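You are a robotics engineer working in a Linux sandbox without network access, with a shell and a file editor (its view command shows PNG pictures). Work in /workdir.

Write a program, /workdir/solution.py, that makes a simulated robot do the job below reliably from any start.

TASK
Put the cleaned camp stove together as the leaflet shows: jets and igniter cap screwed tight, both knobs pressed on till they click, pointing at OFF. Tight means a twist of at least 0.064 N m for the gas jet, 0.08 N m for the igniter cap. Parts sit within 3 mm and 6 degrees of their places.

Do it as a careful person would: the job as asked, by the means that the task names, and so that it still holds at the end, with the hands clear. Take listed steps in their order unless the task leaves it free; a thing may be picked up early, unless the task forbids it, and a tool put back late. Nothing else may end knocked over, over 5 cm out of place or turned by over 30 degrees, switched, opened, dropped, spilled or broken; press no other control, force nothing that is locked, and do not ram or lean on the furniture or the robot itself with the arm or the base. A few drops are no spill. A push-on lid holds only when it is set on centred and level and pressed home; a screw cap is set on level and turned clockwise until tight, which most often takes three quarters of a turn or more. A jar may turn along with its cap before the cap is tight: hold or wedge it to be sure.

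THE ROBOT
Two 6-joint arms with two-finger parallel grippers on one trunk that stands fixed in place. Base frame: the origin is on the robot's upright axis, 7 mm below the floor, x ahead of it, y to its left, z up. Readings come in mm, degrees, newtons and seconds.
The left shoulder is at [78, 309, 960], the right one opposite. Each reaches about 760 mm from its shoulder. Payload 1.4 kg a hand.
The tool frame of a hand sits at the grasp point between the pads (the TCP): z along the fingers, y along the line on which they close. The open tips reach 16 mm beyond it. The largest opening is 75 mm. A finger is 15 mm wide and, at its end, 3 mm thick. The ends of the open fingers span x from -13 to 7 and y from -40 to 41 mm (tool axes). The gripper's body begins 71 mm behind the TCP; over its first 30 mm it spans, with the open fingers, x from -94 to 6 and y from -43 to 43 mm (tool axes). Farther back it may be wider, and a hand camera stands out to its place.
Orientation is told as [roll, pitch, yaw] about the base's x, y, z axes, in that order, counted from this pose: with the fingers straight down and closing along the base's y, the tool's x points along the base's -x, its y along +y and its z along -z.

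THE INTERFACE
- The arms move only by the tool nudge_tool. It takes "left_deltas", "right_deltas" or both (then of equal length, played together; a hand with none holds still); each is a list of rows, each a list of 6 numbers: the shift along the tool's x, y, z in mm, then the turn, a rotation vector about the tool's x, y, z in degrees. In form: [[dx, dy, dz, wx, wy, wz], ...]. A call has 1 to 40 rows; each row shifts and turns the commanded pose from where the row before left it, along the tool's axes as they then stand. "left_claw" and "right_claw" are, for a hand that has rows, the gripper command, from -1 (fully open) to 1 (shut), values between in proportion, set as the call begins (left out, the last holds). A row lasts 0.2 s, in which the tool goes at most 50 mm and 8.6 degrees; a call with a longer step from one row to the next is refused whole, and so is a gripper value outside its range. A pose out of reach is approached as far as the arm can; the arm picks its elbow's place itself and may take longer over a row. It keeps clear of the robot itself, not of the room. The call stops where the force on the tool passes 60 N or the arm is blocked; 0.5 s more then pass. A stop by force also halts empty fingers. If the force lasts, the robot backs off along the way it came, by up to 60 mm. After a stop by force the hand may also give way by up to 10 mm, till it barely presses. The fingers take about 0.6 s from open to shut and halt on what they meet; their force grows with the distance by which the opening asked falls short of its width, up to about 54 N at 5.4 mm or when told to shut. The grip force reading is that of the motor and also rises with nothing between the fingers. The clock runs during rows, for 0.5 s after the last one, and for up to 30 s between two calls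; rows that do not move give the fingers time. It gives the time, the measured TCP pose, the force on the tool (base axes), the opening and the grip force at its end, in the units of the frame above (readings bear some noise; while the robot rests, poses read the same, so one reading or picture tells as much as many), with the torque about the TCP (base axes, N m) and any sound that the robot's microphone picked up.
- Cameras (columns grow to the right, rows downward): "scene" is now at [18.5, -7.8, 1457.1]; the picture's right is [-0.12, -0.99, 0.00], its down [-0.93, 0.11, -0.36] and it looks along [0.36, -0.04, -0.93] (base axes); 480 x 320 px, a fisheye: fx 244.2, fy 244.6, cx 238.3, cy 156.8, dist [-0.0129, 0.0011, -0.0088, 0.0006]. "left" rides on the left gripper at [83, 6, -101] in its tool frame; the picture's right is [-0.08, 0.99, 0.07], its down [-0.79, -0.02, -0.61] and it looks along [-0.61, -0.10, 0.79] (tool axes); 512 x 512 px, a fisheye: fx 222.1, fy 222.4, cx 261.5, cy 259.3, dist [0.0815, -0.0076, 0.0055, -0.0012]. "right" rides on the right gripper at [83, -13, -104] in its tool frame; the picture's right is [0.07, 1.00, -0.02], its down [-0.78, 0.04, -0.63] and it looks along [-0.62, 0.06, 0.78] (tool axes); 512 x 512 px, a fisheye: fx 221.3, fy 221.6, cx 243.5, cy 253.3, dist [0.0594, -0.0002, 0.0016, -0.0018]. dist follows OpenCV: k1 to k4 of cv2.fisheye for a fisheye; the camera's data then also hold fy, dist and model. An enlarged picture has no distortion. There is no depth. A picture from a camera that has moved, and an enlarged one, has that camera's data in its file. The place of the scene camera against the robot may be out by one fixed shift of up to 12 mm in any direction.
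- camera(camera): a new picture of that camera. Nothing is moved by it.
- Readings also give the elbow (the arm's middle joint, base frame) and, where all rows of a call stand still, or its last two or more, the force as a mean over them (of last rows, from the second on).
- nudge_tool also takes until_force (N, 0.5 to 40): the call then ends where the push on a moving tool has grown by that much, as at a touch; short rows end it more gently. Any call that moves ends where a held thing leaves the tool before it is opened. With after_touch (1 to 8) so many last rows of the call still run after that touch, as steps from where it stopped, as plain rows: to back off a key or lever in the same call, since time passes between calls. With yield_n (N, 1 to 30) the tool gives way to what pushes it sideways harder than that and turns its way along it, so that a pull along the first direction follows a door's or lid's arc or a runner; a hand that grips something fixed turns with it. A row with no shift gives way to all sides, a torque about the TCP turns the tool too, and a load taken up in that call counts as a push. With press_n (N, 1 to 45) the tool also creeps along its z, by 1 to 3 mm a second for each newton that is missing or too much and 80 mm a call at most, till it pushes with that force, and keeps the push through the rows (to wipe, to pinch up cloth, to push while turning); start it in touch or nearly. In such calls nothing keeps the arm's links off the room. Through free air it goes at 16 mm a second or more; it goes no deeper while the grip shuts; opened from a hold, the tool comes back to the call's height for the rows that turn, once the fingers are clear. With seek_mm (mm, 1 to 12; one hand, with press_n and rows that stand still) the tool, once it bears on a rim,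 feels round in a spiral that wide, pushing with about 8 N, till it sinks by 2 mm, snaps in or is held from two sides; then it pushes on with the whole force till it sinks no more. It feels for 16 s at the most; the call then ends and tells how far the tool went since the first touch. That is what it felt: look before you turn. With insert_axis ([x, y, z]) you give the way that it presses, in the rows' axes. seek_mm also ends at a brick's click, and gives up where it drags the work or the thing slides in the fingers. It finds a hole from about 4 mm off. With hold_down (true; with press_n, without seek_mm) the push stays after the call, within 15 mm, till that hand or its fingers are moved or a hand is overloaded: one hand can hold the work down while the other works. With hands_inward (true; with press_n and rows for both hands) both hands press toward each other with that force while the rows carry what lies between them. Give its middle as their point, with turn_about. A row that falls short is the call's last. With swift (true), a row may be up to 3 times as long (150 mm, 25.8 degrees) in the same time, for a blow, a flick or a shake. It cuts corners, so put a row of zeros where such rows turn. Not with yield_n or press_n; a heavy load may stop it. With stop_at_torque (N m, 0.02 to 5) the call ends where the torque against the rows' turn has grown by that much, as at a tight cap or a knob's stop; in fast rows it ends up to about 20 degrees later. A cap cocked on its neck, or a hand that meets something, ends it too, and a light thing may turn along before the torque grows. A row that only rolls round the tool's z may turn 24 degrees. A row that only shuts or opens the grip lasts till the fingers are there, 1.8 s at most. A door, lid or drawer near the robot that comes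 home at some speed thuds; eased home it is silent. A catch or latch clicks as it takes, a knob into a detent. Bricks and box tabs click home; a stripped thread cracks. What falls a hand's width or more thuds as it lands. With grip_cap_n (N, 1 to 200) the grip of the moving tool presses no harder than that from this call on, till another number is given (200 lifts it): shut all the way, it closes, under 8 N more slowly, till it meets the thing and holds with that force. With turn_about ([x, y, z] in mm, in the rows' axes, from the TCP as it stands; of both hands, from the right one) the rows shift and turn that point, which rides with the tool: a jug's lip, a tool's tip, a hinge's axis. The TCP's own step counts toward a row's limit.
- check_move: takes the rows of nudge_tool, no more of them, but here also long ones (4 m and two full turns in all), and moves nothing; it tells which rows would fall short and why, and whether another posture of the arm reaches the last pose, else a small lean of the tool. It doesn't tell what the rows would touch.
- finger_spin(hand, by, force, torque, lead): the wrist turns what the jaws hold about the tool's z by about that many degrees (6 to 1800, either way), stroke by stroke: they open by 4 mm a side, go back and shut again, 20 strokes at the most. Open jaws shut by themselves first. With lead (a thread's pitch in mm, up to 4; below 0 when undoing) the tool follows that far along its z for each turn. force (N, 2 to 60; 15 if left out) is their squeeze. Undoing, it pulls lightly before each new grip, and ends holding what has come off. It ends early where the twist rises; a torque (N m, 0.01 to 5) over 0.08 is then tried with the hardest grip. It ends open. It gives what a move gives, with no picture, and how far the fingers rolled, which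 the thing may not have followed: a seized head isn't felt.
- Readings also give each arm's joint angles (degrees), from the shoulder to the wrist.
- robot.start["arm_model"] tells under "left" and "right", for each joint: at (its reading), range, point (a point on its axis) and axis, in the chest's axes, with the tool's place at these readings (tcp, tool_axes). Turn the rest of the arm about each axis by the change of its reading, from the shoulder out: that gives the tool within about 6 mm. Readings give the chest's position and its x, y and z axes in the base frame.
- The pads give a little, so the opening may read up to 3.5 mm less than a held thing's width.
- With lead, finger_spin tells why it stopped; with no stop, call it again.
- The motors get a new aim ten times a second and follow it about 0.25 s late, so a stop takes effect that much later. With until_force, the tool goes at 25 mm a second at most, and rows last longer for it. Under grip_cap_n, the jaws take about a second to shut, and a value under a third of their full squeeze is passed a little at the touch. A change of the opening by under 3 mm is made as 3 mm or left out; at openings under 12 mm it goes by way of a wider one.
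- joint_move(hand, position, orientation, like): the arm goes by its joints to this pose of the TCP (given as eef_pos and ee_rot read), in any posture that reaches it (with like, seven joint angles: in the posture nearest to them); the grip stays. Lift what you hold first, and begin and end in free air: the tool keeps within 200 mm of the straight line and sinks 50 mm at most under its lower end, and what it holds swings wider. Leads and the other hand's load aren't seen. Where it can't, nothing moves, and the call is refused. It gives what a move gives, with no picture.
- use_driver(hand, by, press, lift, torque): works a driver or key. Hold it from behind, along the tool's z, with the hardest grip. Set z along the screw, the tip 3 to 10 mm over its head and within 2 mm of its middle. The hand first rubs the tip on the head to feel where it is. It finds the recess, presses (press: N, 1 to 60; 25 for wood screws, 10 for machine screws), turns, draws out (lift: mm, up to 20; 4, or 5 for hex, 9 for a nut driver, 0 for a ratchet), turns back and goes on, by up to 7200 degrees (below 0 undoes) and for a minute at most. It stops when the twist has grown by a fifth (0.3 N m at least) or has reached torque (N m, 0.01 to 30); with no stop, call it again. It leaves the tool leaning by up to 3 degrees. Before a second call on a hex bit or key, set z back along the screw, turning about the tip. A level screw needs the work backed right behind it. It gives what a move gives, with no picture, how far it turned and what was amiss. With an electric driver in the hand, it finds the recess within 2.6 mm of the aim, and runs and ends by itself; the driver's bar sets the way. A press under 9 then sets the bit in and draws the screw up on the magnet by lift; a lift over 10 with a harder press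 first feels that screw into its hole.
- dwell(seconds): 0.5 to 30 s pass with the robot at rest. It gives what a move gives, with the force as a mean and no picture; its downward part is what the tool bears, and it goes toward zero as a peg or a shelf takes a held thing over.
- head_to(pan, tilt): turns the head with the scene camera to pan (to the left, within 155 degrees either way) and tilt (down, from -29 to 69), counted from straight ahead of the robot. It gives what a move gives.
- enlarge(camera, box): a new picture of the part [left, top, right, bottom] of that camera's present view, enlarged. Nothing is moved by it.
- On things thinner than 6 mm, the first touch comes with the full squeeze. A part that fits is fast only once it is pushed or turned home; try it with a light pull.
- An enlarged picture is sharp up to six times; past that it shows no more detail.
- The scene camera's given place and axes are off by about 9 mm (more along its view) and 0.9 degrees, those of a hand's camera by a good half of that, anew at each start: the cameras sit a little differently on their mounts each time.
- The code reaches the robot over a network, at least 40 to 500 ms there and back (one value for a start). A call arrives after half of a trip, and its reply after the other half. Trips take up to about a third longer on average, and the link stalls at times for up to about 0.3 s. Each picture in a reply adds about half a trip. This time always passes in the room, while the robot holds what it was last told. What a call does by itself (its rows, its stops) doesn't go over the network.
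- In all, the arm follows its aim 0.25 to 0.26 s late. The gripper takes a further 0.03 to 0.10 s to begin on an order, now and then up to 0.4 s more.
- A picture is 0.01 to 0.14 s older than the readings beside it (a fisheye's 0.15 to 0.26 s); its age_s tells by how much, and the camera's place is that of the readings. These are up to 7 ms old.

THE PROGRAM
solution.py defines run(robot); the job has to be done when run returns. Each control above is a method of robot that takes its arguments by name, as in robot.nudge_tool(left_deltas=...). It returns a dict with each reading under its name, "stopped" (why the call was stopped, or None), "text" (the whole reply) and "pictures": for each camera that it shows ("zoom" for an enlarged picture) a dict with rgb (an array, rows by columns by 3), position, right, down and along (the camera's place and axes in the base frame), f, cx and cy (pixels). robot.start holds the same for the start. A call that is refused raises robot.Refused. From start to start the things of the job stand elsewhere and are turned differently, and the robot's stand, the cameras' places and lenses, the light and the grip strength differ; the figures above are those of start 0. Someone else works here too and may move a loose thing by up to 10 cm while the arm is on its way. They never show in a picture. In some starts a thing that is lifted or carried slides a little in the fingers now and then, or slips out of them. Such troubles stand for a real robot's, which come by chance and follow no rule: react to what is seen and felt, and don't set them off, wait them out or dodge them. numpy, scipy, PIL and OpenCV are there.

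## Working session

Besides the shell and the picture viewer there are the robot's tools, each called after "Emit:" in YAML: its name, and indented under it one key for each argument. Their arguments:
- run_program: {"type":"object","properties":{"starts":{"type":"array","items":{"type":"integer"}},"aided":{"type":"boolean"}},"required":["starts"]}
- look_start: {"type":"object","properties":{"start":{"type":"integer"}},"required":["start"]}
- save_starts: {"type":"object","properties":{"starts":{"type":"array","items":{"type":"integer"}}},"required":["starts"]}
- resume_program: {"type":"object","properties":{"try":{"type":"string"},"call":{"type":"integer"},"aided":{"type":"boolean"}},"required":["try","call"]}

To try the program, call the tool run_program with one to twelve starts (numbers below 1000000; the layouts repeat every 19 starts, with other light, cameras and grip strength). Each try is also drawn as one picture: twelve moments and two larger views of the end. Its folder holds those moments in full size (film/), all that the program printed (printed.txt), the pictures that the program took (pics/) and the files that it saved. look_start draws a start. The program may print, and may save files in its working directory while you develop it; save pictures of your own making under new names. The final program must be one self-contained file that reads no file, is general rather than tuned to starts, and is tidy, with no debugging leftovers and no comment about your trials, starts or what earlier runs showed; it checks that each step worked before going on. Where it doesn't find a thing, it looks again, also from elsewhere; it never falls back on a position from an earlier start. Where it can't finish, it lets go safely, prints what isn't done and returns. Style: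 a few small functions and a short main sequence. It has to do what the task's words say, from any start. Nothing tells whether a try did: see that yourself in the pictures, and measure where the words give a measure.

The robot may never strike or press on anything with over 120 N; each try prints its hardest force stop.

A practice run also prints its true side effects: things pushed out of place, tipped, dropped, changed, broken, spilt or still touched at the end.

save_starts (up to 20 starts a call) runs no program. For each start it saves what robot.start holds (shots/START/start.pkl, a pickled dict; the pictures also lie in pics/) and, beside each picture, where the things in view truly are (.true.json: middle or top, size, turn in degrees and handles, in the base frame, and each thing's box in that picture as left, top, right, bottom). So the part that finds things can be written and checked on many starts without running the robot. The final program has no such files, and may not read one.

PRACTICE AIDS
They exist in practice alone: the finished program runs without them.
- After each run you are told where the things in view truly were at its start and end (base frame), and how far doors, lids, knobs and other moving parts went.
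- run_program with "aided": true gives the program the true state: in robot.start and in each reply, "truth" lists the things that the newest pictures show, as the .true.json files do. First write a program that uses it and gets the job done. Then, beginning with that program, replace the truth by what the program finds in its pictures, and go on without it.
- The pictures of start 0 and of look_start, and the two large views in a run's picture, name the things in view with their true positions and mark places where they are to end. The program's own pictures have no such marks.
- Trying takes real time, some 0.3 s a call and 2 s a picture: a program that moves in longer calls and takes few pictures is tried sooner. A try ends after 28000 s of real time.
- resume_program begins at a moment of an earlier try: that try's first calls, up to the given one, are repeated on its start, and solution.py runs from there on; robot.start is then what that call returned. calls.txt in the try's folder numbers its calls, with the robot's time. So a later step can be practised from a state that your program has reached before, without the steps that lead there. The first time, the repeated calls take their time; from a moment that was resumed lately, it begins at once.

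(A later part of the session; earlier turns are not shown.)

```bash
cd /workdir && cat src/e_survey.py src/g_job.py dev/x_dev.py dev/x_a.py
```

```text
# ------------------------------------------------------------------ survey

BENCH = np.array([560.0, 0.0, 800.0])
GLANCES = [(0, 52), (20, 45), (-20, 60)]
PLAINEST_FIRST = ["igniter cap", "pan support", "flame ring", "burner cap", "burner head", "gas knob", "gas jet"]
LOOKS = [  # bearing beside the stove, distance short of it, height over it, yaw towards it, added lean
    (0, 110, 150, 0, 0), (14, 70, 120, -45, 0), (6, 40, 70, -25, 15), (0, 20, 50, 0, 10),
    (-6, 40, 70, 25, 15), (-14, 70, 120, 45, 0), (0, 190, 60, 0, 0),
]


class Bench:
    """The robot's cameras and arms, and what it knows of the stove, the trays and the parts."""

    def __init__(self, robot):
        self.head, self.arms = Head(robot), [Arm(robot, "left"), Arm(robot, "right")]
        self.stove, self.trays, self.parts = None, [], leaflet()

    def things(self, but=None):
        """The shapes and poses of the stove and the parts."""
        parts = [(part.shape, self.stove @ part.home if part.done else part.pose)
                 for part in self.parts if part is not but and part.pose is not None]
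        return [(STOVE, self.stove), *parts]

    def around(self, point, but):
        return [(shape, pose) for shape, pose in self.things(but) if norm(at(pose) - point) < 160]

    def obstacles(self, but=None):
        things = self.things(but) + [(TRAY, tray) for tray in self.trays]
        return np.concatenate([apply(pose, shape.skin) for shape, pose in things])

    def nearer_arm(self, point):
        return min(self.arms, key=lambda arm: arm.span(point))

    def clear(self, but=None):
        for arm in self.arms:
            if arm is not but:
                arm.park()

    def fence(self):
        """Points along the trays' outer sides, beyond which other things may stand."""
        posts = np.array(list(product(range(-200, 201, 20), [150], range(0, 141, 20))))
        return np.concatenate([apply(tray, posts * (1, side, 1)) for tray, side in zip(self.trays, (1, -1))])


def find_stove(bench):
    """The stove's pose by the scene camera, from its green control panel."""
    middle = shift(0, -PANEL_Y)
    for pan, tilt in GLANCES:
        bench.head.face(pan, tilt)
        overview = bench.head.close_view(BENCH, 420)
        for _, panel in sweep(overview, PANEL, shift(*BENCH) @ middle, 330, 12, range(0, 180, 6), count=3):
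            _, panel = sweep(overview, PANEL, panel, 16, 3, range(-6, 7))[0]
            view, fits = bench.head.close_view(apply(panel, (0, PANEL_Y, 0)), 250), []
            for pose in (panel, panel @ inv(middle) @ spin(180) @ middle):
                view.blockers = [(part.shape, pose @ part.home) for part in bench.parts if part.done]
                fits.append(hunt([view], STOVE, pose, (15, 15, 15, 1, 1, 2), (12, 8, 5, 3, 2, 1), tries=4))
            stove, score = max(fits, key=lambda item: item[1])
            log("stove", [round(s, 2) for _, s in fits])
            if score > 0.52:
                return stove
    raise Trouble("the stove is not in sight")


def find_tray(head, stove, side):
    tray = shift(BENCH[0], apply(stove, (0, -20, 0))[1] + 310 * side, at(stove)[2] + TABLE_Z)
    view = head.close_view(at(tray), 280)
    _, tray = sweep(view, TRAY, tray, 90, 10, range(-12, 13, 4))[0]
    _, tray = sweep(view, TRAY, tray, 12, 2, np.arange(-4, 4.1, 0.5), margin=3)[0]
    return levelled(fit([view], TRAY, tray, (5, 5, 0.1, 0.1, 0.1, 2), (3, 2))[0])


def turned_to_arrow(view, knob):
    """The knob's pose with its arrow where the picture is brightest."""
    poses = [knob @ spin(yaw) for yaw in range(0, 360, 5)]
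    shaft = np.linspace(ARROW[:2].mean(axis=0), ARROW[2], 8)[1:-2]
    return poses[lookup(view.rgb, [view.project(apply(pose, shaft)) for pose in poses]).sum(axis=(1, 2)).argmax()]


def spot(view, part, around, reach, others):
    """Where within reach of a pose, on its level and clear of the other parts, the part stands: (score, pose)."""
    coarse = range(0, 90, 5) if part.period == 90 else (0,)
    fine = {0: (0,), 90: range(-3, 4), 360: range(0, 360, 10)}[part.period]
    taken = np.concatenate([np.zeros((1, 3))] + [apply(pose, shape.skin) for shape, pose in others])
    found = [(0, around)]
    for _, pose in sweep(view, part.shape, around, reach, 4, coarse, margin=2.5, count=8):
        if norm((taken - at(pose))[:, :2], axis=1).min() > max(0.7 * part.radius, 10) and len(found) < 4:
            tinted, pose = sweep(view, part.shape, pose, 4, 1, fine, margin=2)[0]
            if part.kind == "gas knob":
                pose = turned_to_arrow(view, pose)
            pose, outlined = fit([view], part.shape, pose, (3, 3, 0.5, 0.1, 0.1, 5), (2, 1.2, 0.8))
            found.append((tinted + outlined, levelled(pose)))
    return max(found, key=lambda item: item[0])


def find_part(bench, part, tray_views):
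    """Look for a part where it was, then on the trays, then on the stove and the table from several sides."""
    def places():
        if part.pose is not None:
            yield [(bench.head.close_view(at(part.pose), 200), levelled(part.pose), 12)]
        yield [(view, tray @ shift(0, 0, TRAY_Z - TABLE_Z), 172) for view, tray in zip(tray_views, bench.trays)]
        for pan, tilt in GLANCES:
            bench.head.face(pan, tilt)
            floors = [bench.stove, bench.stove @ shift(0, 0, TABLE_Z), *bench.trays]
            yield [(bench.head.close_view(at(floor), 280), floor, 230) for floor in floors]

    for group in places():
        score, pose = max((spot(view, part, floor, reach, bench.things(but=part)[1:]) for view, floor, reach in group),
                          key=lambda item: item[0])
        log("spot", part.name, round(score, 2), error(part, pose))
        if score > 1.05:
            return pose
    raise Trouble(f"the {part.name} is not in sight")


def survey(bench):
    """Find the stove, the trays and the loose parts by the scene camera."""
    bench.clear()
    stove = find_stove(bench)
    if bench.stove is None:
        upright = twist([0, 0, 0, *np.degrees(np.cross(stove[:3, 2], UP))])
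        bench.head.correction = about(at(bench.head.eye()), upright)
        stove = bench.head.correction @ stove
        stove = anchor(bench, stove)
    bench.stove = levelled(stove)
    bench.trays = [find_tray(bench.head, stove, side) for side in (1, -1)]
    tray_views = [bench.head.close_view(at(tray), 240) for tray in bench.trays]
    for part in sorted(bench.parts, key=lambda part: (PLAINEST_FIRST.index(part.kind), -part.radius)):
        if not part.done:
            part.pose = find_part(bench, part, tray_views)


def sort_twins(bench):
    """Of two parts that look alike, give each burner the one that lies with its head."""
    pairs = {kind: [part for part in bench.parts if part.kind == kind] for kind in KINDS}
    small_head = at(pairs["burner head"][0].pose)
    for small, large in (pairs["gas jet"], pairs["pan support"], pairs["gas knob"]):
        small.pose, large.pose = sorted((small.pose, large.pose), key=lambda pose: norm(at(pose) - small_head))
    for part in bench.parts:
        part.arm = bench.nearer_arm(at(part.pose))


# ------------------------------------------------------------- calibration

def adjust(arm, sightings, stove):
    """Set the joint offsets, camera tilt and base pose that best explain how the arm saw the stove."""
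    def misfit(x):
        arm.offsets, arm.mount = x[:6], twist([0, 0, 0, *x[6:9]]) @ arm.seen_mount
        arm.base = about(arm.pivots[0], twist(x[9:]))
        gaps = [untwist(inv(arm.forward(read + arm.offsets) @ arm.mount) @ stove @ inv(seen))
                for read, seen in sightings]
        return np.r_[np.ravel(gaps / np.repeat((0.8, 0.15), 3)), x / np.repeat((3, 3, 0.4, 14, 0.4), 3)]

    misfit(least_squares(misfit, np.zeros(15), loss="soft_l1", f_scale=2).x)


def lookout(arm, middle, aside, short, height, yaw, more_lean):
    """A pose within reach from which the hand camera has the stove's middle in front of the fingers."""
    heading = arm.heading(middle) + aside
    for span in np.arange(arm.span(middle) - short, 200, -15):
        point = apply(shift(*arm.pivots[0, :2]) @ spin(heading), (span, 0, middle[2] + height))
        lean = bearing((height + 110, norm((middle - point)[:2]) + 100)) - 33 + more_lean
        pose = hand_pose(point, heading + yaw, min(lean, 40))
        if arm.solve(pose, margin=20)[1] < 1:
            break
    return pose


def mount_by_fingers(views, told_mount, opening):
    """The camera's pose on the tool, from where the fingers are in its pictures."""
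    fingers, line = finger_shape(opening), np.arange(-15, 15.1, 1.5)
    for view in views:
        view.pose, view.blockers = told_mount, []
    poses = np.array([shift(*move) for move in product(line, repeat=3)])
    start = poses[sum(contrast(view, fingers, poses, 1.5) for view in views).argmax()]
    pose, _ = fit(views, fingers, np.eye(4), (4, 4, 4, 0.1, 0.1, 0.1), (2, 1, 0.5, 0.2), at(told_mount), start)
    return inv(pose) @ told_mount


def calibrate(arm, stove):
    """Learn the arm's errors from views of the stove, and its camera's place from its fingers."""
    sightings, views = [], []
    for look in LOOKS:
        arm.move(lookout(arm, apply(stove, (0, -30, 0)), *look), opening=75, rest=1)
        views.append(arm.wide_view())
        eye = views[-1].pose
        seen, score = hunt(views[-1:], STOVE, stove, (14, 14, 14, 3, 3, 3), (12, 8, 5, 3, 2, 1, 0.5), at(eye),
                           tries=4 if len(sightings) > 1 else 16)
        if score > 0.53:
            sightings.append((arm.read, inv(eye) @ seen))
            adjust(arm, sightings, stove)
    if len(sightings) < 4:
        raise Trouble(f"the {arm.name} hand's camera does not make out the stove")
    arm.seen_mount = mount_by_fingers(views, arm.told_mount, arm.opening)
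    adjust(arm, sightings, stove)
    arm.park()
# ----------------------------------------------------------------- the job

def install(bench, part):
    """Take a part from where it stands, put it on, fasten it and check how it sits."""
    putting = grasp_costs(bench, part, bench.stove @ part.home, 9)
    if part.screwed:
        putting = np.max([np.roll(putting, steps, axis=1) for steps in range(5)], axis=0)
    plan = best_plan(part, grasp_costs(bench, part, part.pose, 14), putting)
    if plan.cost > putting.min() + 5:
        cost, first, spot = plan_stopover(bench, part, putting)
        log("STOPOVER", plan.cost, cost, first.cost, untwist(spot))
        if cost < plan.cost - 2:
            pick(bench, part, first.grasp)
            set_down(bench, part, spot @ first.turn)
            plan = best_plan(part, grasp_costs(bench, part, part.pose, 14), putting)
    log("PLAN", part.name, round(plan.cost, 1), tool_numbers(part.pose @ plan.grasp), tool_numbers(bench.stove @ part.home @ plan.turn @ plan.grasp))
    if plan.cost == np.inf:
        raise Trouble(f"no grasp brings the {part.name} to its place")
    pick(bench, part, plan.grasp)
    seat(bench, part, plan.turn)
    if part.screwed:
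        screw(bench, part)
    let_go(part)
    inspect(bench, part, bench.stove @ part.home)
    if part.kind == "gas knob" and misplacement(bench, part)[2] < 4:
        press_on(bench, part)
        inspect(bench, part, bench.stove @ part.home)
    aside, above, askew = misplacement(bench, part)
    log("LEFT", part.name, rel(bench, part))
    if np.hypot(aside, max(above, 0)) > 2.4 or askew >= 4:
        raise Trouble(f"the {part.name} sits badly")


def put_back(bench, part):
    """Empty the hand safely."""
    arm = part.arm
    if arm.holds(part) and arm.reading("finger_force") > 15:
        with suppress(Trouble):
            set_down(bench, part, free_spot(bench, part, yaw_of(part.pose)))
    let_go(part)


def assemble(bench):
    for part in sorted(bench.parts, key=lambda part: (list(KINDS).index(part.kind), -at(bench.stove @ part.home)[0])):
        for tries_left in reversed(range(4)):
            save(bench)
            bench.clear(but=part.arm)
            try:
                install(bench, part)
                part.done = True
                break
            except Trouble as trouble:
                log("TROUBLE", trouble)
                put_back(bench, part)
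                if not tries_left:
                    raise
                survey(bench)
# ---- development harness
import pickle,sys,os,time,json
np.set_printoptions(precision=2,suppress=True,linewidth=200)
LOGF=open('log.txt','w'); os.makedirs('dbg',exist_ok=True)
def log(*a): print(f'[{DEV.n} t{DEV.t:.0f}]',*a,file=LOGF,flush=True)
class DEV: n=0; t=0; k=0; truth={}; robot=None; depth=0; sc=[]
class Spy:
    def __init__(s,robot): s.r=robot; s.start=robot.start; s.Refused=robot.Refused; DEV.robot=s
    def __getattr__(s,name):
        f=getattr(s.r,name)
        def g(**kw):
            try: r=f(**kw)
            except s.Refused as e: log('REFUSED',name,str(e)[:300]); raise
            DEV.n+=1; DEV.t=r.get('time_s',DEV.t)
            if r.get('truth'): DEV.truth=r['truth']
            if name not in('camera','enlarge'):
                extra=[l for l in r['text'].split('\n') if l and not l.startswith(('time_s','left_','right_','chest','head pan','left joints','right joints'))]
                if extra: log('  TEXT',name,' / '.join(extra)[:400])
            return r
        return g
def true_pose(t):
    n=t['name']; P=shift(t['centre'][0],t['centre'][1],t['foot_top_z'][0])@spin(t['yaw'])
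    if n=='camp stove': return P@shift(0,18.3,50)
    if 'head' in n: return P@shift(-3.5,-3.5,0)
    return P
def truth(name,near=None):
    c=[t for t in DEV.truth if t['name'].endswith(name)]
    return true_pose(min(c,key=lambda t:0 if near is None else norm(at(true_pose(t))-near))) if c else None
def draw(view,items,col=(255,0,255)):
    img=np.uint8(np.clip(view.rgb,0,255))[...,::-1].copy()
    for shape,pose in items:
        p,w=shape.outline(apply(inv(pose),at(view.pose))); P=apply(pose,p); W=w@pose[:3,:3].T
        ok=view.covers(view.project(P))&~view.blocked(P); P,W=P[ok],W[ok]
        uv=view.project(P); t=unit(view.project(P+.05*W)-uv)*1.0
        for u,d in zip(uv,t): cv2.line(img,tuple(np.round((u-d)*16).astype(int)),tuple(np.round((u+d)*16).astype(int)),col,1,cv2.LINE_AA,4)
    return img
def spied(f):
    def g(views,shape,pose,*a,**k):
        DEV.depth+=1
        try: P,sc=f(views,shape,pose,*a,**k)
        finally: DEV.depth-=1
        if not DEV.depth:
            DEV.k+=1; DEV.sc.append(sc); who=sys._getframe(1).f_code.co_name
            log(f'  fit#{DEV.k}',who,f'{sc:.2f}',untwist(about(-at(pose),P@inv(pose))))
            for i,v in enumerate(views):
                im=draw(v,[(shape,P)]); cv2.putText(im,f'{DEV.k} c{DEV.n} {who} {sc:.2f}',(4,16),0,.55,(0,255,255),2); cv2.imwrite(f'dbg/{DEV.k:04d}_{i}.jpg',im)
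        return P,sc
    return g
fit=spied(fit); hunt=spied(hunt)
def plain(o): return {k:v for k,v in vars(o).items() if isinstance(v,(np.ndarray,float,int,bool,dict)) or v is None}
def dump(objs,**extra): pickle.dump(([plain(o) for o in objs],extra),open(f'state_{DEV.n}.pkl','wb')); log('STATE',DEV.n)
def restore(objs,path):
    d,extra=pickle.load(open(path,'rb')); DEV.n=int(path.split('_')[-1][:-4])
    for o,x in zip(objs,d): vars(o).update(x)
    return extra
def error(part,pose):
    T=truth(part.kind,at(pose))
    if T is None: return None
    e=np.r_[at(pose)-at(T),wrap(yaw_of(pose)-yaw_of(T),part.period) if part.period else 0,tilt_of(pose)]
    return e.round(1)
def save(bench,**extra): dump(bench.arms+[bench.head],stove=bench.stove,trays=bench.trays,parts=[(p.pose,p.done,bench.arms.index(p.arm)) for p in bench.parts],**extra)
def load(robot,run,n):
    path=f'/workdir/runs/{run}'; robot.start=pickle.load(open(path+'/start.pkl','rb')); pickle.dump(robot.start,open('start.pkl','wb'))
    b=Bench(robot); x=restore(b.arms+[b.head],f'{path}/state_{n}.pkl'); b.stove=x['stove']; b.trays=x['trays']
    for p,(pose,d,a) in zip(b.parts,x['parts']): p.pose=pose; p.done=d; p.arm=b.arms[a]
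    return b,x
def anchor(b,stove):
    T=truth('camp stove')
    if T is None: return stove
    b.head.correction=T@inv(stove)@b.head.correction; return T
def quiet(f):
    def g(*a,**k):
        DEV.depth+=1
        try: return f(*a,**k)
        finally: DEV.depth-=1
    return g
spot=quiet(spot)
def rel(b,p,turn=np.eye(4)):
    T=truth(p.kind,at(p.pose)); S=truth('camp stove')
    g=untwist(inv(b.stove@p.home)@p.pose@inv(turn))
    return f'gap {g.round(1)} true {untwist(inv(S@p.home)@T).round(1)[[0,1,2,5]] if T is not None and S is not None else None} sc {np.array(DEV.sc[-2:])}'
def ft(a): return f"F {a.reading('force')} M {a.reading('moment')} lag {(a.sent-a.read).round(2)} open {a.opening} ff {a.reading('finger_force')}"
def run(robot):
    pickle.dump(robot.start,open('start.pkl','wb'))
    robot=Spy(robot); b=Bench(robot)
    for a in b.arms: a.halt()
    survey(b); sort_twins(b)
    for a in b.arms: calibrate(a,b.stove); log(a.name,a.offsets,untwist(inv(a.told_mount)@a.mount),untwist(about(-a.pivots[0],a.base)))
    try: assemble(b)
    except Trouble as t: print('FAILED',t)
    b.clear()
```

```bash
cd /workdir && cat src/f_handle.py
```

```text
# ---------------------------------------------------------------- planning

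LEANS = np.arange(0, 45, 5)


@dataclass
class Plan:
    cost: float
    grasp: np.ndarray  # the tool's pose in the part's frame
    turn: np.ndarray  # about the upright, at the goal, as the part's symmetry allows


def strain(arm, poses, openings, points):
    """How awkward each pose of the tool is; infinite where it is out of reach or meets one of the points."""
    angles, miss = arm.solve(poses, margin=3)
    slack = np.minimum(angles - arm.offsets - arm.low, arm.high + arm.offsets - angles)
    costs = np.where(miss < 0.5, 4 * np.exp(-slack / (6, 6, 18, 6, 6, 6)).sum(axis=1) + (angles[:, 5] / 70) ** 2, np.inf)
    points = points[norm(points - at(poses[0]), axis=1) < 190]
    for i in np.flatnonzero(miss < 0.5):
        room = arm.clearance(poses[i], openings, points)
        costs[i] += 12 * np.exp(-room / 2.5) if room > 0 else np.inf
    return costs


def grasps(part):
    """The ways to hold a part: the tool's pose in the part's frame for each lean and yaw."""
    yaws = range(0, 360, 90 if part.period == 90 else 10)
    return np.array([spin(yaw) for yaw in yaws]) @ np.array([[hand_pose(part.grip_point, 0, lean)] for lean in LEANS])


def grasp_costs(bench, part, pose, play):
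    """The strain of each way to hold the part at a pose, with the fingers opening by so much play."""
    arm, points = part.arm, np.r_[bench.obstacles(but=part), bench.fence()]
    if part.kind == "burner head":
        points = np.r_[points, apply(pose, part.shape.skin)]
    points = points[norm((points - at(pose))[:, :2], axis=1) > part.radius + 1]
    costs = strain(arm, (pose @ grasps(part)).reshape(-1, 4, 4), (part.grip_width, part.grip_width + play), points)
    return costs.reshape(len(LEANS), -1) + LEANS[:, None] / 25


def best_plan(part, taking, putting):
    """The grasp that is easiest at both ends of a transfer."""
    costs = taking[:, :, None] + putting[:, None]
    if part.period == 360:
        costs[:, np.eye(costs.shape[1]) == 0] = np.inf
    lean, take, put = np.unravel_index(costs.argmin(), costs.shape)
    return Plan(costs.min(), grasps(part)[lean, take], spin(360 * (put - take) / costs.shape[1]))


def free_spot(bench, part, yaw):
    """A roomy place on the arm's tray for the part to stand at this yaw."""
    floor = bench.trays[bench.arms.index(part.arm)] @ shift(0, 0, TRAY_Z - TABLE_Z)
    spots = apply(floor, list(product(range(-150, 151, 10), range(-100, 101, 10), [0])))
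    outline = spots[:, None] + apply(spin(yaw), part.shape.skin[::3])
    room = KDTree(bench.obstacles(but=part)[:, :2]).query(outline[..., :2], distance_upper_bound=20)[0].min(axis=1)
    spans = np.array([part.arm.span(spot) for spot in spots])
    return shift(*spots[(np.minimum(room, 20) - np.abs(spans - 400) / 20).argmax()]) @ spin(yaw)


def plan_stopover(bench, part, putting):
    """The strain, the plan and the place for setting a part down again, turned so that it can go on."""
    taking, choices = grasp_costs(bench, part, part.pose, 14), []
    for yaw in range(0, 360, 30):
        spot = free_spot(bench, part, yaw)
        there = grasp_costs(bench, part, spot, 14)
        first = best_plan(part, taking, there)
        choices.append((np.hypot(first.cost, best_plan(part, there, putting).cost), first, spot))
    return min(choices, key=lambda choice: choice[0])


# ---------------------------------------------------------------- handling

FOUND = 0.45  # the least share of a part's outline that counts as seeing it
THREAD = 3 * 360
TIGHT = 0.12  # N m as read: the twist asked for and the wrist's own friction


def travel(bench, arm, goal, hanging=0, **options):
    """Go up, across and down to a pose, with what hangs so far under the fingertips clear of everything."""
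    level = bench.obstacles()[:, 2].max() + hanging + 36
    arm.move(*(shift(0, 0, max(0, level - at(pose)[2])) @ pose for pose in (arm.pose, goal)), goal, **options)


def trace_part(view, part, pose, doubt):
    """The part's pose in a view, expected within so many mm of a pose and looked for farther off if need be."""
    middle, best = apply(pose, (0, 0, part.height / 2)), (pose, 0)
    for spread, tries in (((doubt, doubt, doubt, 1, 1, 4), 5), ((9, 9, 7, 5, 5, 6), 16)):
        blurs = [blur for blur in (5, 3, 2, 1, 0.5, 0.25) if blur <= spread[0]]
        best = max(best, hunt([view], part.shape, pose, spread, blurs, middle, tries), key=lambda item: item[1])
        if best[1] > 0.6:
            break
    if best[1] < FOUND:
        raise Trouble(f"the {part.name} is not where it was expected")
    return best[0]


def sight(bench, part, pose, doubt=3):
    """Set the part's pose by the hand camera."""
    middle = apply(pose, (0, 0, part.height / 2))
    view = part.arm.close_view(middle, 1.6 * part.radius + 12 + 2 * doubt)
    view.blockers += bench.around(middle, but=part)
    part.pose = trace_part(view, part, pose, doubt)


def trace_stove(bench, views, pivot):
    """Set the stove's pose by views of a hand camera."""
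    for spread, tries in (((4, 4, 4, 0.4, 0.4, 0.8), 1), ((12, 12, 8, 1, 1, 4), 10)):
        blurs = [blur for blur in (12, 8, 4, 2, 1, 0.5, 0.25) if blur <= spread[0]]
        stove, score = hunt(views, STOVE, levelled(bench.stove), spread, blurs, pivot, tries)
        if score > 0.6:
            break
    if score < 0.5:
        raise Trouble("the stove is not where it was expected")
    bench.stove = stove


def inspect(bench, part, pose):
    """Set the poses of the stove and of a part over it from the same pictures."""
    middle = apply(pose, (0, 0, part.height / 4))
    views = [part.arm.wide_view(), part.arm.close_view(middle, 1.3 * part.radius + 24)]
    for view in views:
        view.blockers += [*bench.around(at(bench.stove), but=part)[1:], (part.shape, pose)]
    trace_stove(bench, views, middle)
    views[1].blockers[1:] = bench.around(middle, but=part)
    part.pose = trace_part(views[1], part, pose, 3)


def misplacement(bench, part):
    """How far the part is from its home: aside, above, and in degrees of tilt or turn."""
    pose = inv(bench.stove @ part.home) @ part.pose
    turn = wrap(yaw_of(pose), part.period) if part.period else 0
    return norm(at(pose)[:2]), at(pose)[2], np.hypot(turn, tilt_of(pose))


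def pick(bench, part, grasp):
    """Take the part and lift it."""
    arm, above = part.arm, part.height - part.grip_point[2]
    travel(bench, arm, shift(0, 0, above + 20) @ part.pose @ grasp, opening=75, rest=1)
    sight(bench, part, part.pose, doubt=7)
    aim = levelled(part.pose) @ grasp
    arm.move(shift(0, 0, above + 5) @ aim, step=8, opening=part.grip_width + 14, rest=1)
    for _ in range(5):
        arm.move(shift(0, 0, 5) @ aim, aim, step=5, rest=1)
        sight(bench, part, levelled(part.pose))
        miss = at(levelled(part.pose) @ grasp) - at(arm.pose)
        log("seen", part.name, error(part, part.pose), "to go", miss)
        if norm(miss) < 2.6:
            break
        aim = shift(*0.6 * miss) @ aim
    if norm(miss) > 5:
        raise Trouble(f"the fingers do not get round the {part.name}")
    arm.follow([], rest=3, opening=0)
    held, arm.weight = inv(arm.pose) @ part.pose, part.weight
    arm.move(shift(0, 0, 20) @ arm.pose, step=10, rest=1)
    if not arm.holds(part):
        raise Trouble(f"the {part.name} is not in the hand")
    sight(bench, part, arm.pose @ held)
    log("held", arm.opening, error(part, part.pose), "vs plan", untwist(grasp @ inv(arm.pose) @ part.pose))


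def carry(bench, part, goal):
    """Take the held part to a pose."""
    held = inv(part.arm.pose) @ part.pose
    try:
        travel(bench, part.arm, goal @ inv(held), part.grip_point[2], rest=1)
    finally:
        part.pose = part.arm.pose @ held


def lower(part, goal, height):
    """Bring the held part down on a pose from so high above it, and press it on lightly."""
    arm = part.arm
    held, lag = inv(arm.pose) @ part.pose, 0.9 * (arm.aim - arm.angles)
    path = arm.route([shift(0, 0, height) @ goal @ inv(held), goal @ inv(held)], step=4, angles=arm.angles) + lag
    arm.follow([*path, *np.linspace(path[-1], arm.pushing(path[-1], -3 * UP), 4)[1:]], rest=1)
    part.pose = arm.pose @ held


def let_go(part):
    arm, arm.weight = part.arm, 0
    arm.glide(arm.angles, 2)
    path = arm.route([shift(0, 0, part.height - part.grip_point[2] + 14) @ arm.pose], step=8)
    arm.follow([arm.aim] * 4 + list(path), rest=1, opening=part.grip_width + 9)


def set_down(bench, part, spot):
    carry(bench, part, shift(0, 0, 12) @ spot)
    lower(part, spot, 6)
    part.pose = levelled(part.pose)
    part.pose[2, 3] = spot[2, 3]
    let_go(part)


def seat(bench, part, turn):
    """Set the held part on its home, lifting and correcting until it has dropped in."""
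    arm, target, bias = part.arm, shift(0, 0, part.rest) @ part.home @ turn, np.zeros(3)
    clear = part.entry - part.rest + 4
    carry(bench, part, bench.stove @ shift(0, 0, clear + 6) @ target)
    for attempt in range(10):
        inspect(bench, part, part.pose)
        log("hover", rel(bench, part, turn))
        lower(part, shift(*bias) @ bench.stove @ target, clear)
        inspect(bench, part, part.pose)
        log("lowered", rel(bench, part, turn), ft(arm))
        aside, above, askew = misplacement(bench, part)
        if aside < min(1.5 + 0.15 * attempt, 2.2) and above < part.rest + 1.7 and askew < 3:
            return
        bias += (at(bench.stove @ target) - at(part.pose)) * (0.4, 0.4, 0)
        held = inv(arm.pose) @ part.pose
        arm.move(shift(0, 0, 6) @ arm.pose, *(shift(*bias) @ bench.stove @ shift(0, 0, clear + extra) @ target @ inv(held)
                                              for extra in (14, 6)), step=10, rest=1)
        part.pose = arm.pose @ held
    raise Trouble(f"the {part.name} does not drop into its place")


def widest_stroke(bench, part):
    """Joint angles along the longest clockwise swing of the hand about the part."""
    home = bench.stove @ part.home
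    free = grasp_costs(bench, part, home, 8) < 10
    runs = [(np.roll(row[::-1], first + 1).argmin(), -lean, first)
            for lean, row in enumerate(free) for first in range(len(row))]
    length, lean, first = max(runs)
    if length < 4:
        raise Trouble(f"there is no room to turn the {part.name}")
    spare = max(0, length - 19) // 2
    return part.arm.solve(home @ grasps(part)[-lean, first - np.arange(spare, length - spare)])[0]


def regrip(part, stroke):
    """Open the fingers, swing back to the start of the stroke, and give the rows in which they shut again."""
    arm = part.arm
    here = np.abs(stroke[:, 5] - arm.angles[5]).argmin()
    onto = arm.route([arm.forward(stroke[here])], angles=arm.angles)
    arm.follow([arm.angles] * 2 + [*onto, *stroke[:here:2][::-1]], opening=part.grip_width + 8, swift=True)
    return [arm.aim] * 3


def screw(bench, part):
    """Turn the held part clockwise in strokes until it is down and resists a firm grip."""
    arm, turned = part.arm, 40
    start = arm.route([about(at(part.pose), spin(-yaw)) @ arm.pose for yaw in range(5, 41, 5)], angles=arm.angles)
    arm.follow(arm.pushing(start, -3 * UP))
    stroke = widest_stroke(bench, part)
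    log("stroke", len(stroke), tool_numbers(arm.forward(stroke[0])), tool_numbers(arm.forward(stroke[-1])))
    for turned in range(turned, 2 * THREAD, 10 * (len(stroke) - 1)):
        wait = regrip(part, stroke)
        if turned < THREAD:
            arm.follow([*wait, *stroke[1:]], opening=0, swift=True)
            log("turn", turned, ft(arm))
            continue
        arm.follow(wait, opening=0)
        twists = []
        for piece in np.array_split(np.linspace(stroke[:-1], stroke[1:], 3, axis=1)[:, 1:].reshape(-1, 6), 6):
            arm.follow(piece, rest=2)
            twists.append(arm.reading("moment")[2] * arm.holds(part))
        inspect(bench, part, bench.stove @ part.home)
        log("twist", turned, np.array(twists), np.mean(twists), rel(bench, part))
        if np.mean(twists) > TIGHT and misplacement(bench, part)[1] < 0.9:
            return
    raise Trouble(f"the {part.name} does not get tight")


def press_on(bench, part):
    """Press the knob down with the shut fingertips until it is heard to click."""
    arm = part.arm
    poses = np.array([part.pose @ hand_pose(part.height * UP, yaw, lean) for lean in LEANS for yaw in range(0, 360, 10)])
    top = poses[strain(arm, poses, (0,), bench.obstacles(but=part)).argmin()]
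    arm.move(shift(0, 0, 14) @ top, shift(0, 0, 7) @ top, step=7, opening=0, rest=3)
    try:
        for _ in range(5):
            arm.move(shift(0, 0, 7) @ top, top, step=4, rest=1)
            miss = at(top) - at(arm.pose)
            log("on top", miss)
            if norm(miss[:2]) < 2:
                break
        touch = arm.aim
        for force in range(12, 61, 8):
            arm.glide(arm.pushing(touch, -force * UP), 4, rest=1)
            if any(sound in str(arm.reply.get("heard")) for sound in ("snap", "click")):
                log("snap at", force, ft(arm))
                return
        raise Trouble(f"the {part.name} does not click")
    finally:
        arm.glide(arm.solve(top, arm.angles)[0], 5)
        arm.move(shift(0, 0, 16) @ top, step=8, rest=1, opening=45)
```

```bash
cd /workdir && python3 dev/build.py x_dev x_a && python3 -m py_compile solution.py && cat dev/L dev/M dev/build.py dev/sub.py
```

```text
#!/bin/bash
# log of newest run (or given)
d=${1:+runs/$1}; d=${d:-$(ls -d runs/* | tail -1)}; grep -v 'fit#' $d/log.txt | cut -c1-260; cat $d/printed.txt | tail -8
#!/bin/bash
# M run cols size n_i ...
r=$1; c=$2; s=$3; shift 3; f=""; for k in "$@"; do n=${k%_*}; i=0; [[ $k == *_* ]] && i=${k#*_}; f="$f runs/$r/dbg/$(printf %04d $n)_$i.jpg"; done; python3 dev/mont.py /tmp/m.png $c $s $f
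import glob,sys
def source(): return '\n\n'.join(open(f).read() for f in sorted(glob.glob('/workdir/src/*.py')))
if __name__=='__main__':
    s=source(); open('/workdir/dev/sol.py','w').write(s)
    for f in sys.argv[1:]: s+='\n\n'+open(f'/workdir/dev/{f}.py').read()
    open('/workdir/solution.py','w').write(s); compile(s,'solution.py','exec')
def sub(f,a,b):
    s=open(f).read(); assert s.count(a)>=1,(f,a); open(f,'w').write(s.replace(a,b,1))
def cut(f,a,z,b):
    s=open(f).read(); i=s.index(a); j=s.index(z,i+1) if z else len(s); open(f,'w').write(s[:i]+b+s[j:])
A,B,C,D,E,F,G=[f'/workdir/src/{n}.py' for n in('a_geometry','b_shapes','c_vision','d_arm','e_survey','f_handle','g_job')]
```

Emit:
run_program:
  starts: [11,7]
  aided: true

```text
start 11: the program ran to its end; ended at 930 s after 471 calls; force stops 0; side effects: none; picture: runs/023_start11/film.png
truly, at the start (base frame, mm): camp stove middle [513.0, 18.0, 781.0], turned -85.0 degrees; small burner head middle [515.0, 295.0, 759.0], turned 147.0 degrees; small flame ring middle [429.0, 293.0, 759.0], turned -103.0 degrees; small burner cap middle [409.0, 410.0, 756.0], turned 125.0 degrees; pan support middle [638.0, 349.0, 775.0], turned 90.0 degrees; large burner head middle [534.0, -304.0, 759.0], turned -47.0 degrees; large flame ring middle [426.0, -277.0, 759.0], turned 55.0 degrees; large burner cap middle [471.0, -355.0, 756.0], turned 176.0 degrees; pan support middle [658.0, -258.0, 775.0], turned 105.0 degrees; gas knob middle [450.0, 228.0, 762.0], turned -17.0 degrees; gas jet middle [496.0, -216.0, 756.0], turned 102.0 degrees; gas knob middle [440.0, -196.0, 762.0], turned -177.0 degrees; igniter cap middle [484.0, 408.0, 758.0], turned 4.0 degrees; beige parts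 tray middle [551.0, 334.0, 750.0], turned -84.0 degrees; beige parts tray middle [568.0, -287.0, 750.0], turned -84.0 degrees
truly, at the end (base frame, mm): camp stove middle [513.0, 18.0, 781.0], turned -85.0 degrees; small burner head middle [529.0, 98.0, 804.0], turned -85.0 degrees; small flame ring middle [524.0, 101.0, 818.0], turned -138.0 degrees; small burner cap middle [523.0, 101.0, 831.0], turned 164.0 degrees; pan support middle [524.0, 101.0, 820.0], turned 95.0 degrees; large burner head middle [542.0, -66.0, 804.0], turned -84.0 degrees; large flame ring middle [538.0, -63.0, 818.0], turned 60.0 degrees; large burner cap middle [538.0, -62.0, 831.0], turned -156.0 degrees; pan support middle [538.0, -63.0, 820.0], turned 95.0 degrees; gas knob middle [450.0, 228.0, 762.0], turned -17.0 degrees; gas knob middle [440.0, -196.0, 762.0], turned -177.0 degrees; igniter cap middle [426.0, 10.0, 803.0], turned 38.0 degrees; beige parts tray middle [551.0, 334.0, 750.0], turned -84.0 degrees; beige parts tray middle [568.0, -287.0, 750.0], turned -84.0 degrees
FAILED stopped in row 13 (left hand): the held thing left the tool; the commanded pose is now the measured one

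start 7: the program ran to its end; ended at 709 s after 559 calls; force stops 0; side effects: none; picture: runs/023_start7/film.png
truly, at the start (base frame, mm): camp stove middle [546.0, 122.0, 781.0], turned -85.0 degrees; small burner head middle [474.0, 434.0, 758.0], turned 64.0 degrees; small flame ring middle [421.0, 392.0, 759.0], turned -120.0 degrees; small burner cap middle [387.0, 481.0, 756.0], turned -43.0 degrees; pan support middle [599.0, 393.0, 775.0], turned -101.0 degrees; large burner head middle [548.0, -207.0, 758.0], turned 163.0 degrees; large flame ring middle [471.0, -180.0, 759.0], turned -89.0 degrees; large burner cap middle [446.0, -275.0, 756.0], turned 82.0 degrees; pan support middle [660.0, -170.0, 775.0], turned 101.0 degrees; gas knob middle [392.0, 330.0, 761.0], turned -119.0 degrees; gas jet middle [521.0, -93.0, 756.0], turned 19.0 degrees; gas knob middle [435.0, -114.0, 761.0], turned -9.0 degrees; igniter cap middle [465.0, 516.0, 758.0], turned 82.0 degrees; beige parts tray middle [523.0, 428.0, 750.0], turned -85.0 degrees; beige parts tray middle [581.0, -190.0, 750.0], turned -88.0 degrees
truly, at the end (base frame, mm): camp stove middle [544.0, 122.0, 781.0], turned -86.0 degrees; small burner head middle [559.0, 202.0, 803.0], turned -85.0 degrees; small flame ring middle [555.0, 206.0, 818.0], turned 148.0 degrees; small burner cap middle [387.0, 481.0, 756.0], turned -43.0 degrees; pan support middle [599.0, 393.0, 775.0], turned -101.0 degrees; large burner head middle [572.0, 39.0, 803.0], turned -85.0 degrees; large flame ring middle [568.0, 41.0, 818.0], turned -98.0 degrees; large burner cap middle [451.0, -280.0, 756.0], turned 83.0 degrees; pan support middle [663.0, -170.0, 775.0], turned 102.0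 degrees; gas knob middle [393.0, 330.0, 761.0], turned -119.0 degrees; gas knob middle [438.0, -118.0, 761.0], turned -8.0 degrees; igniter cap middle [465.0, 516.0, 758.0], turned 82.0 degrees; beige parts tray middle [523.0, 428.0, 750.0], turned -85.0 degrees
FAILED the fingers do not get round the large burner cap
```

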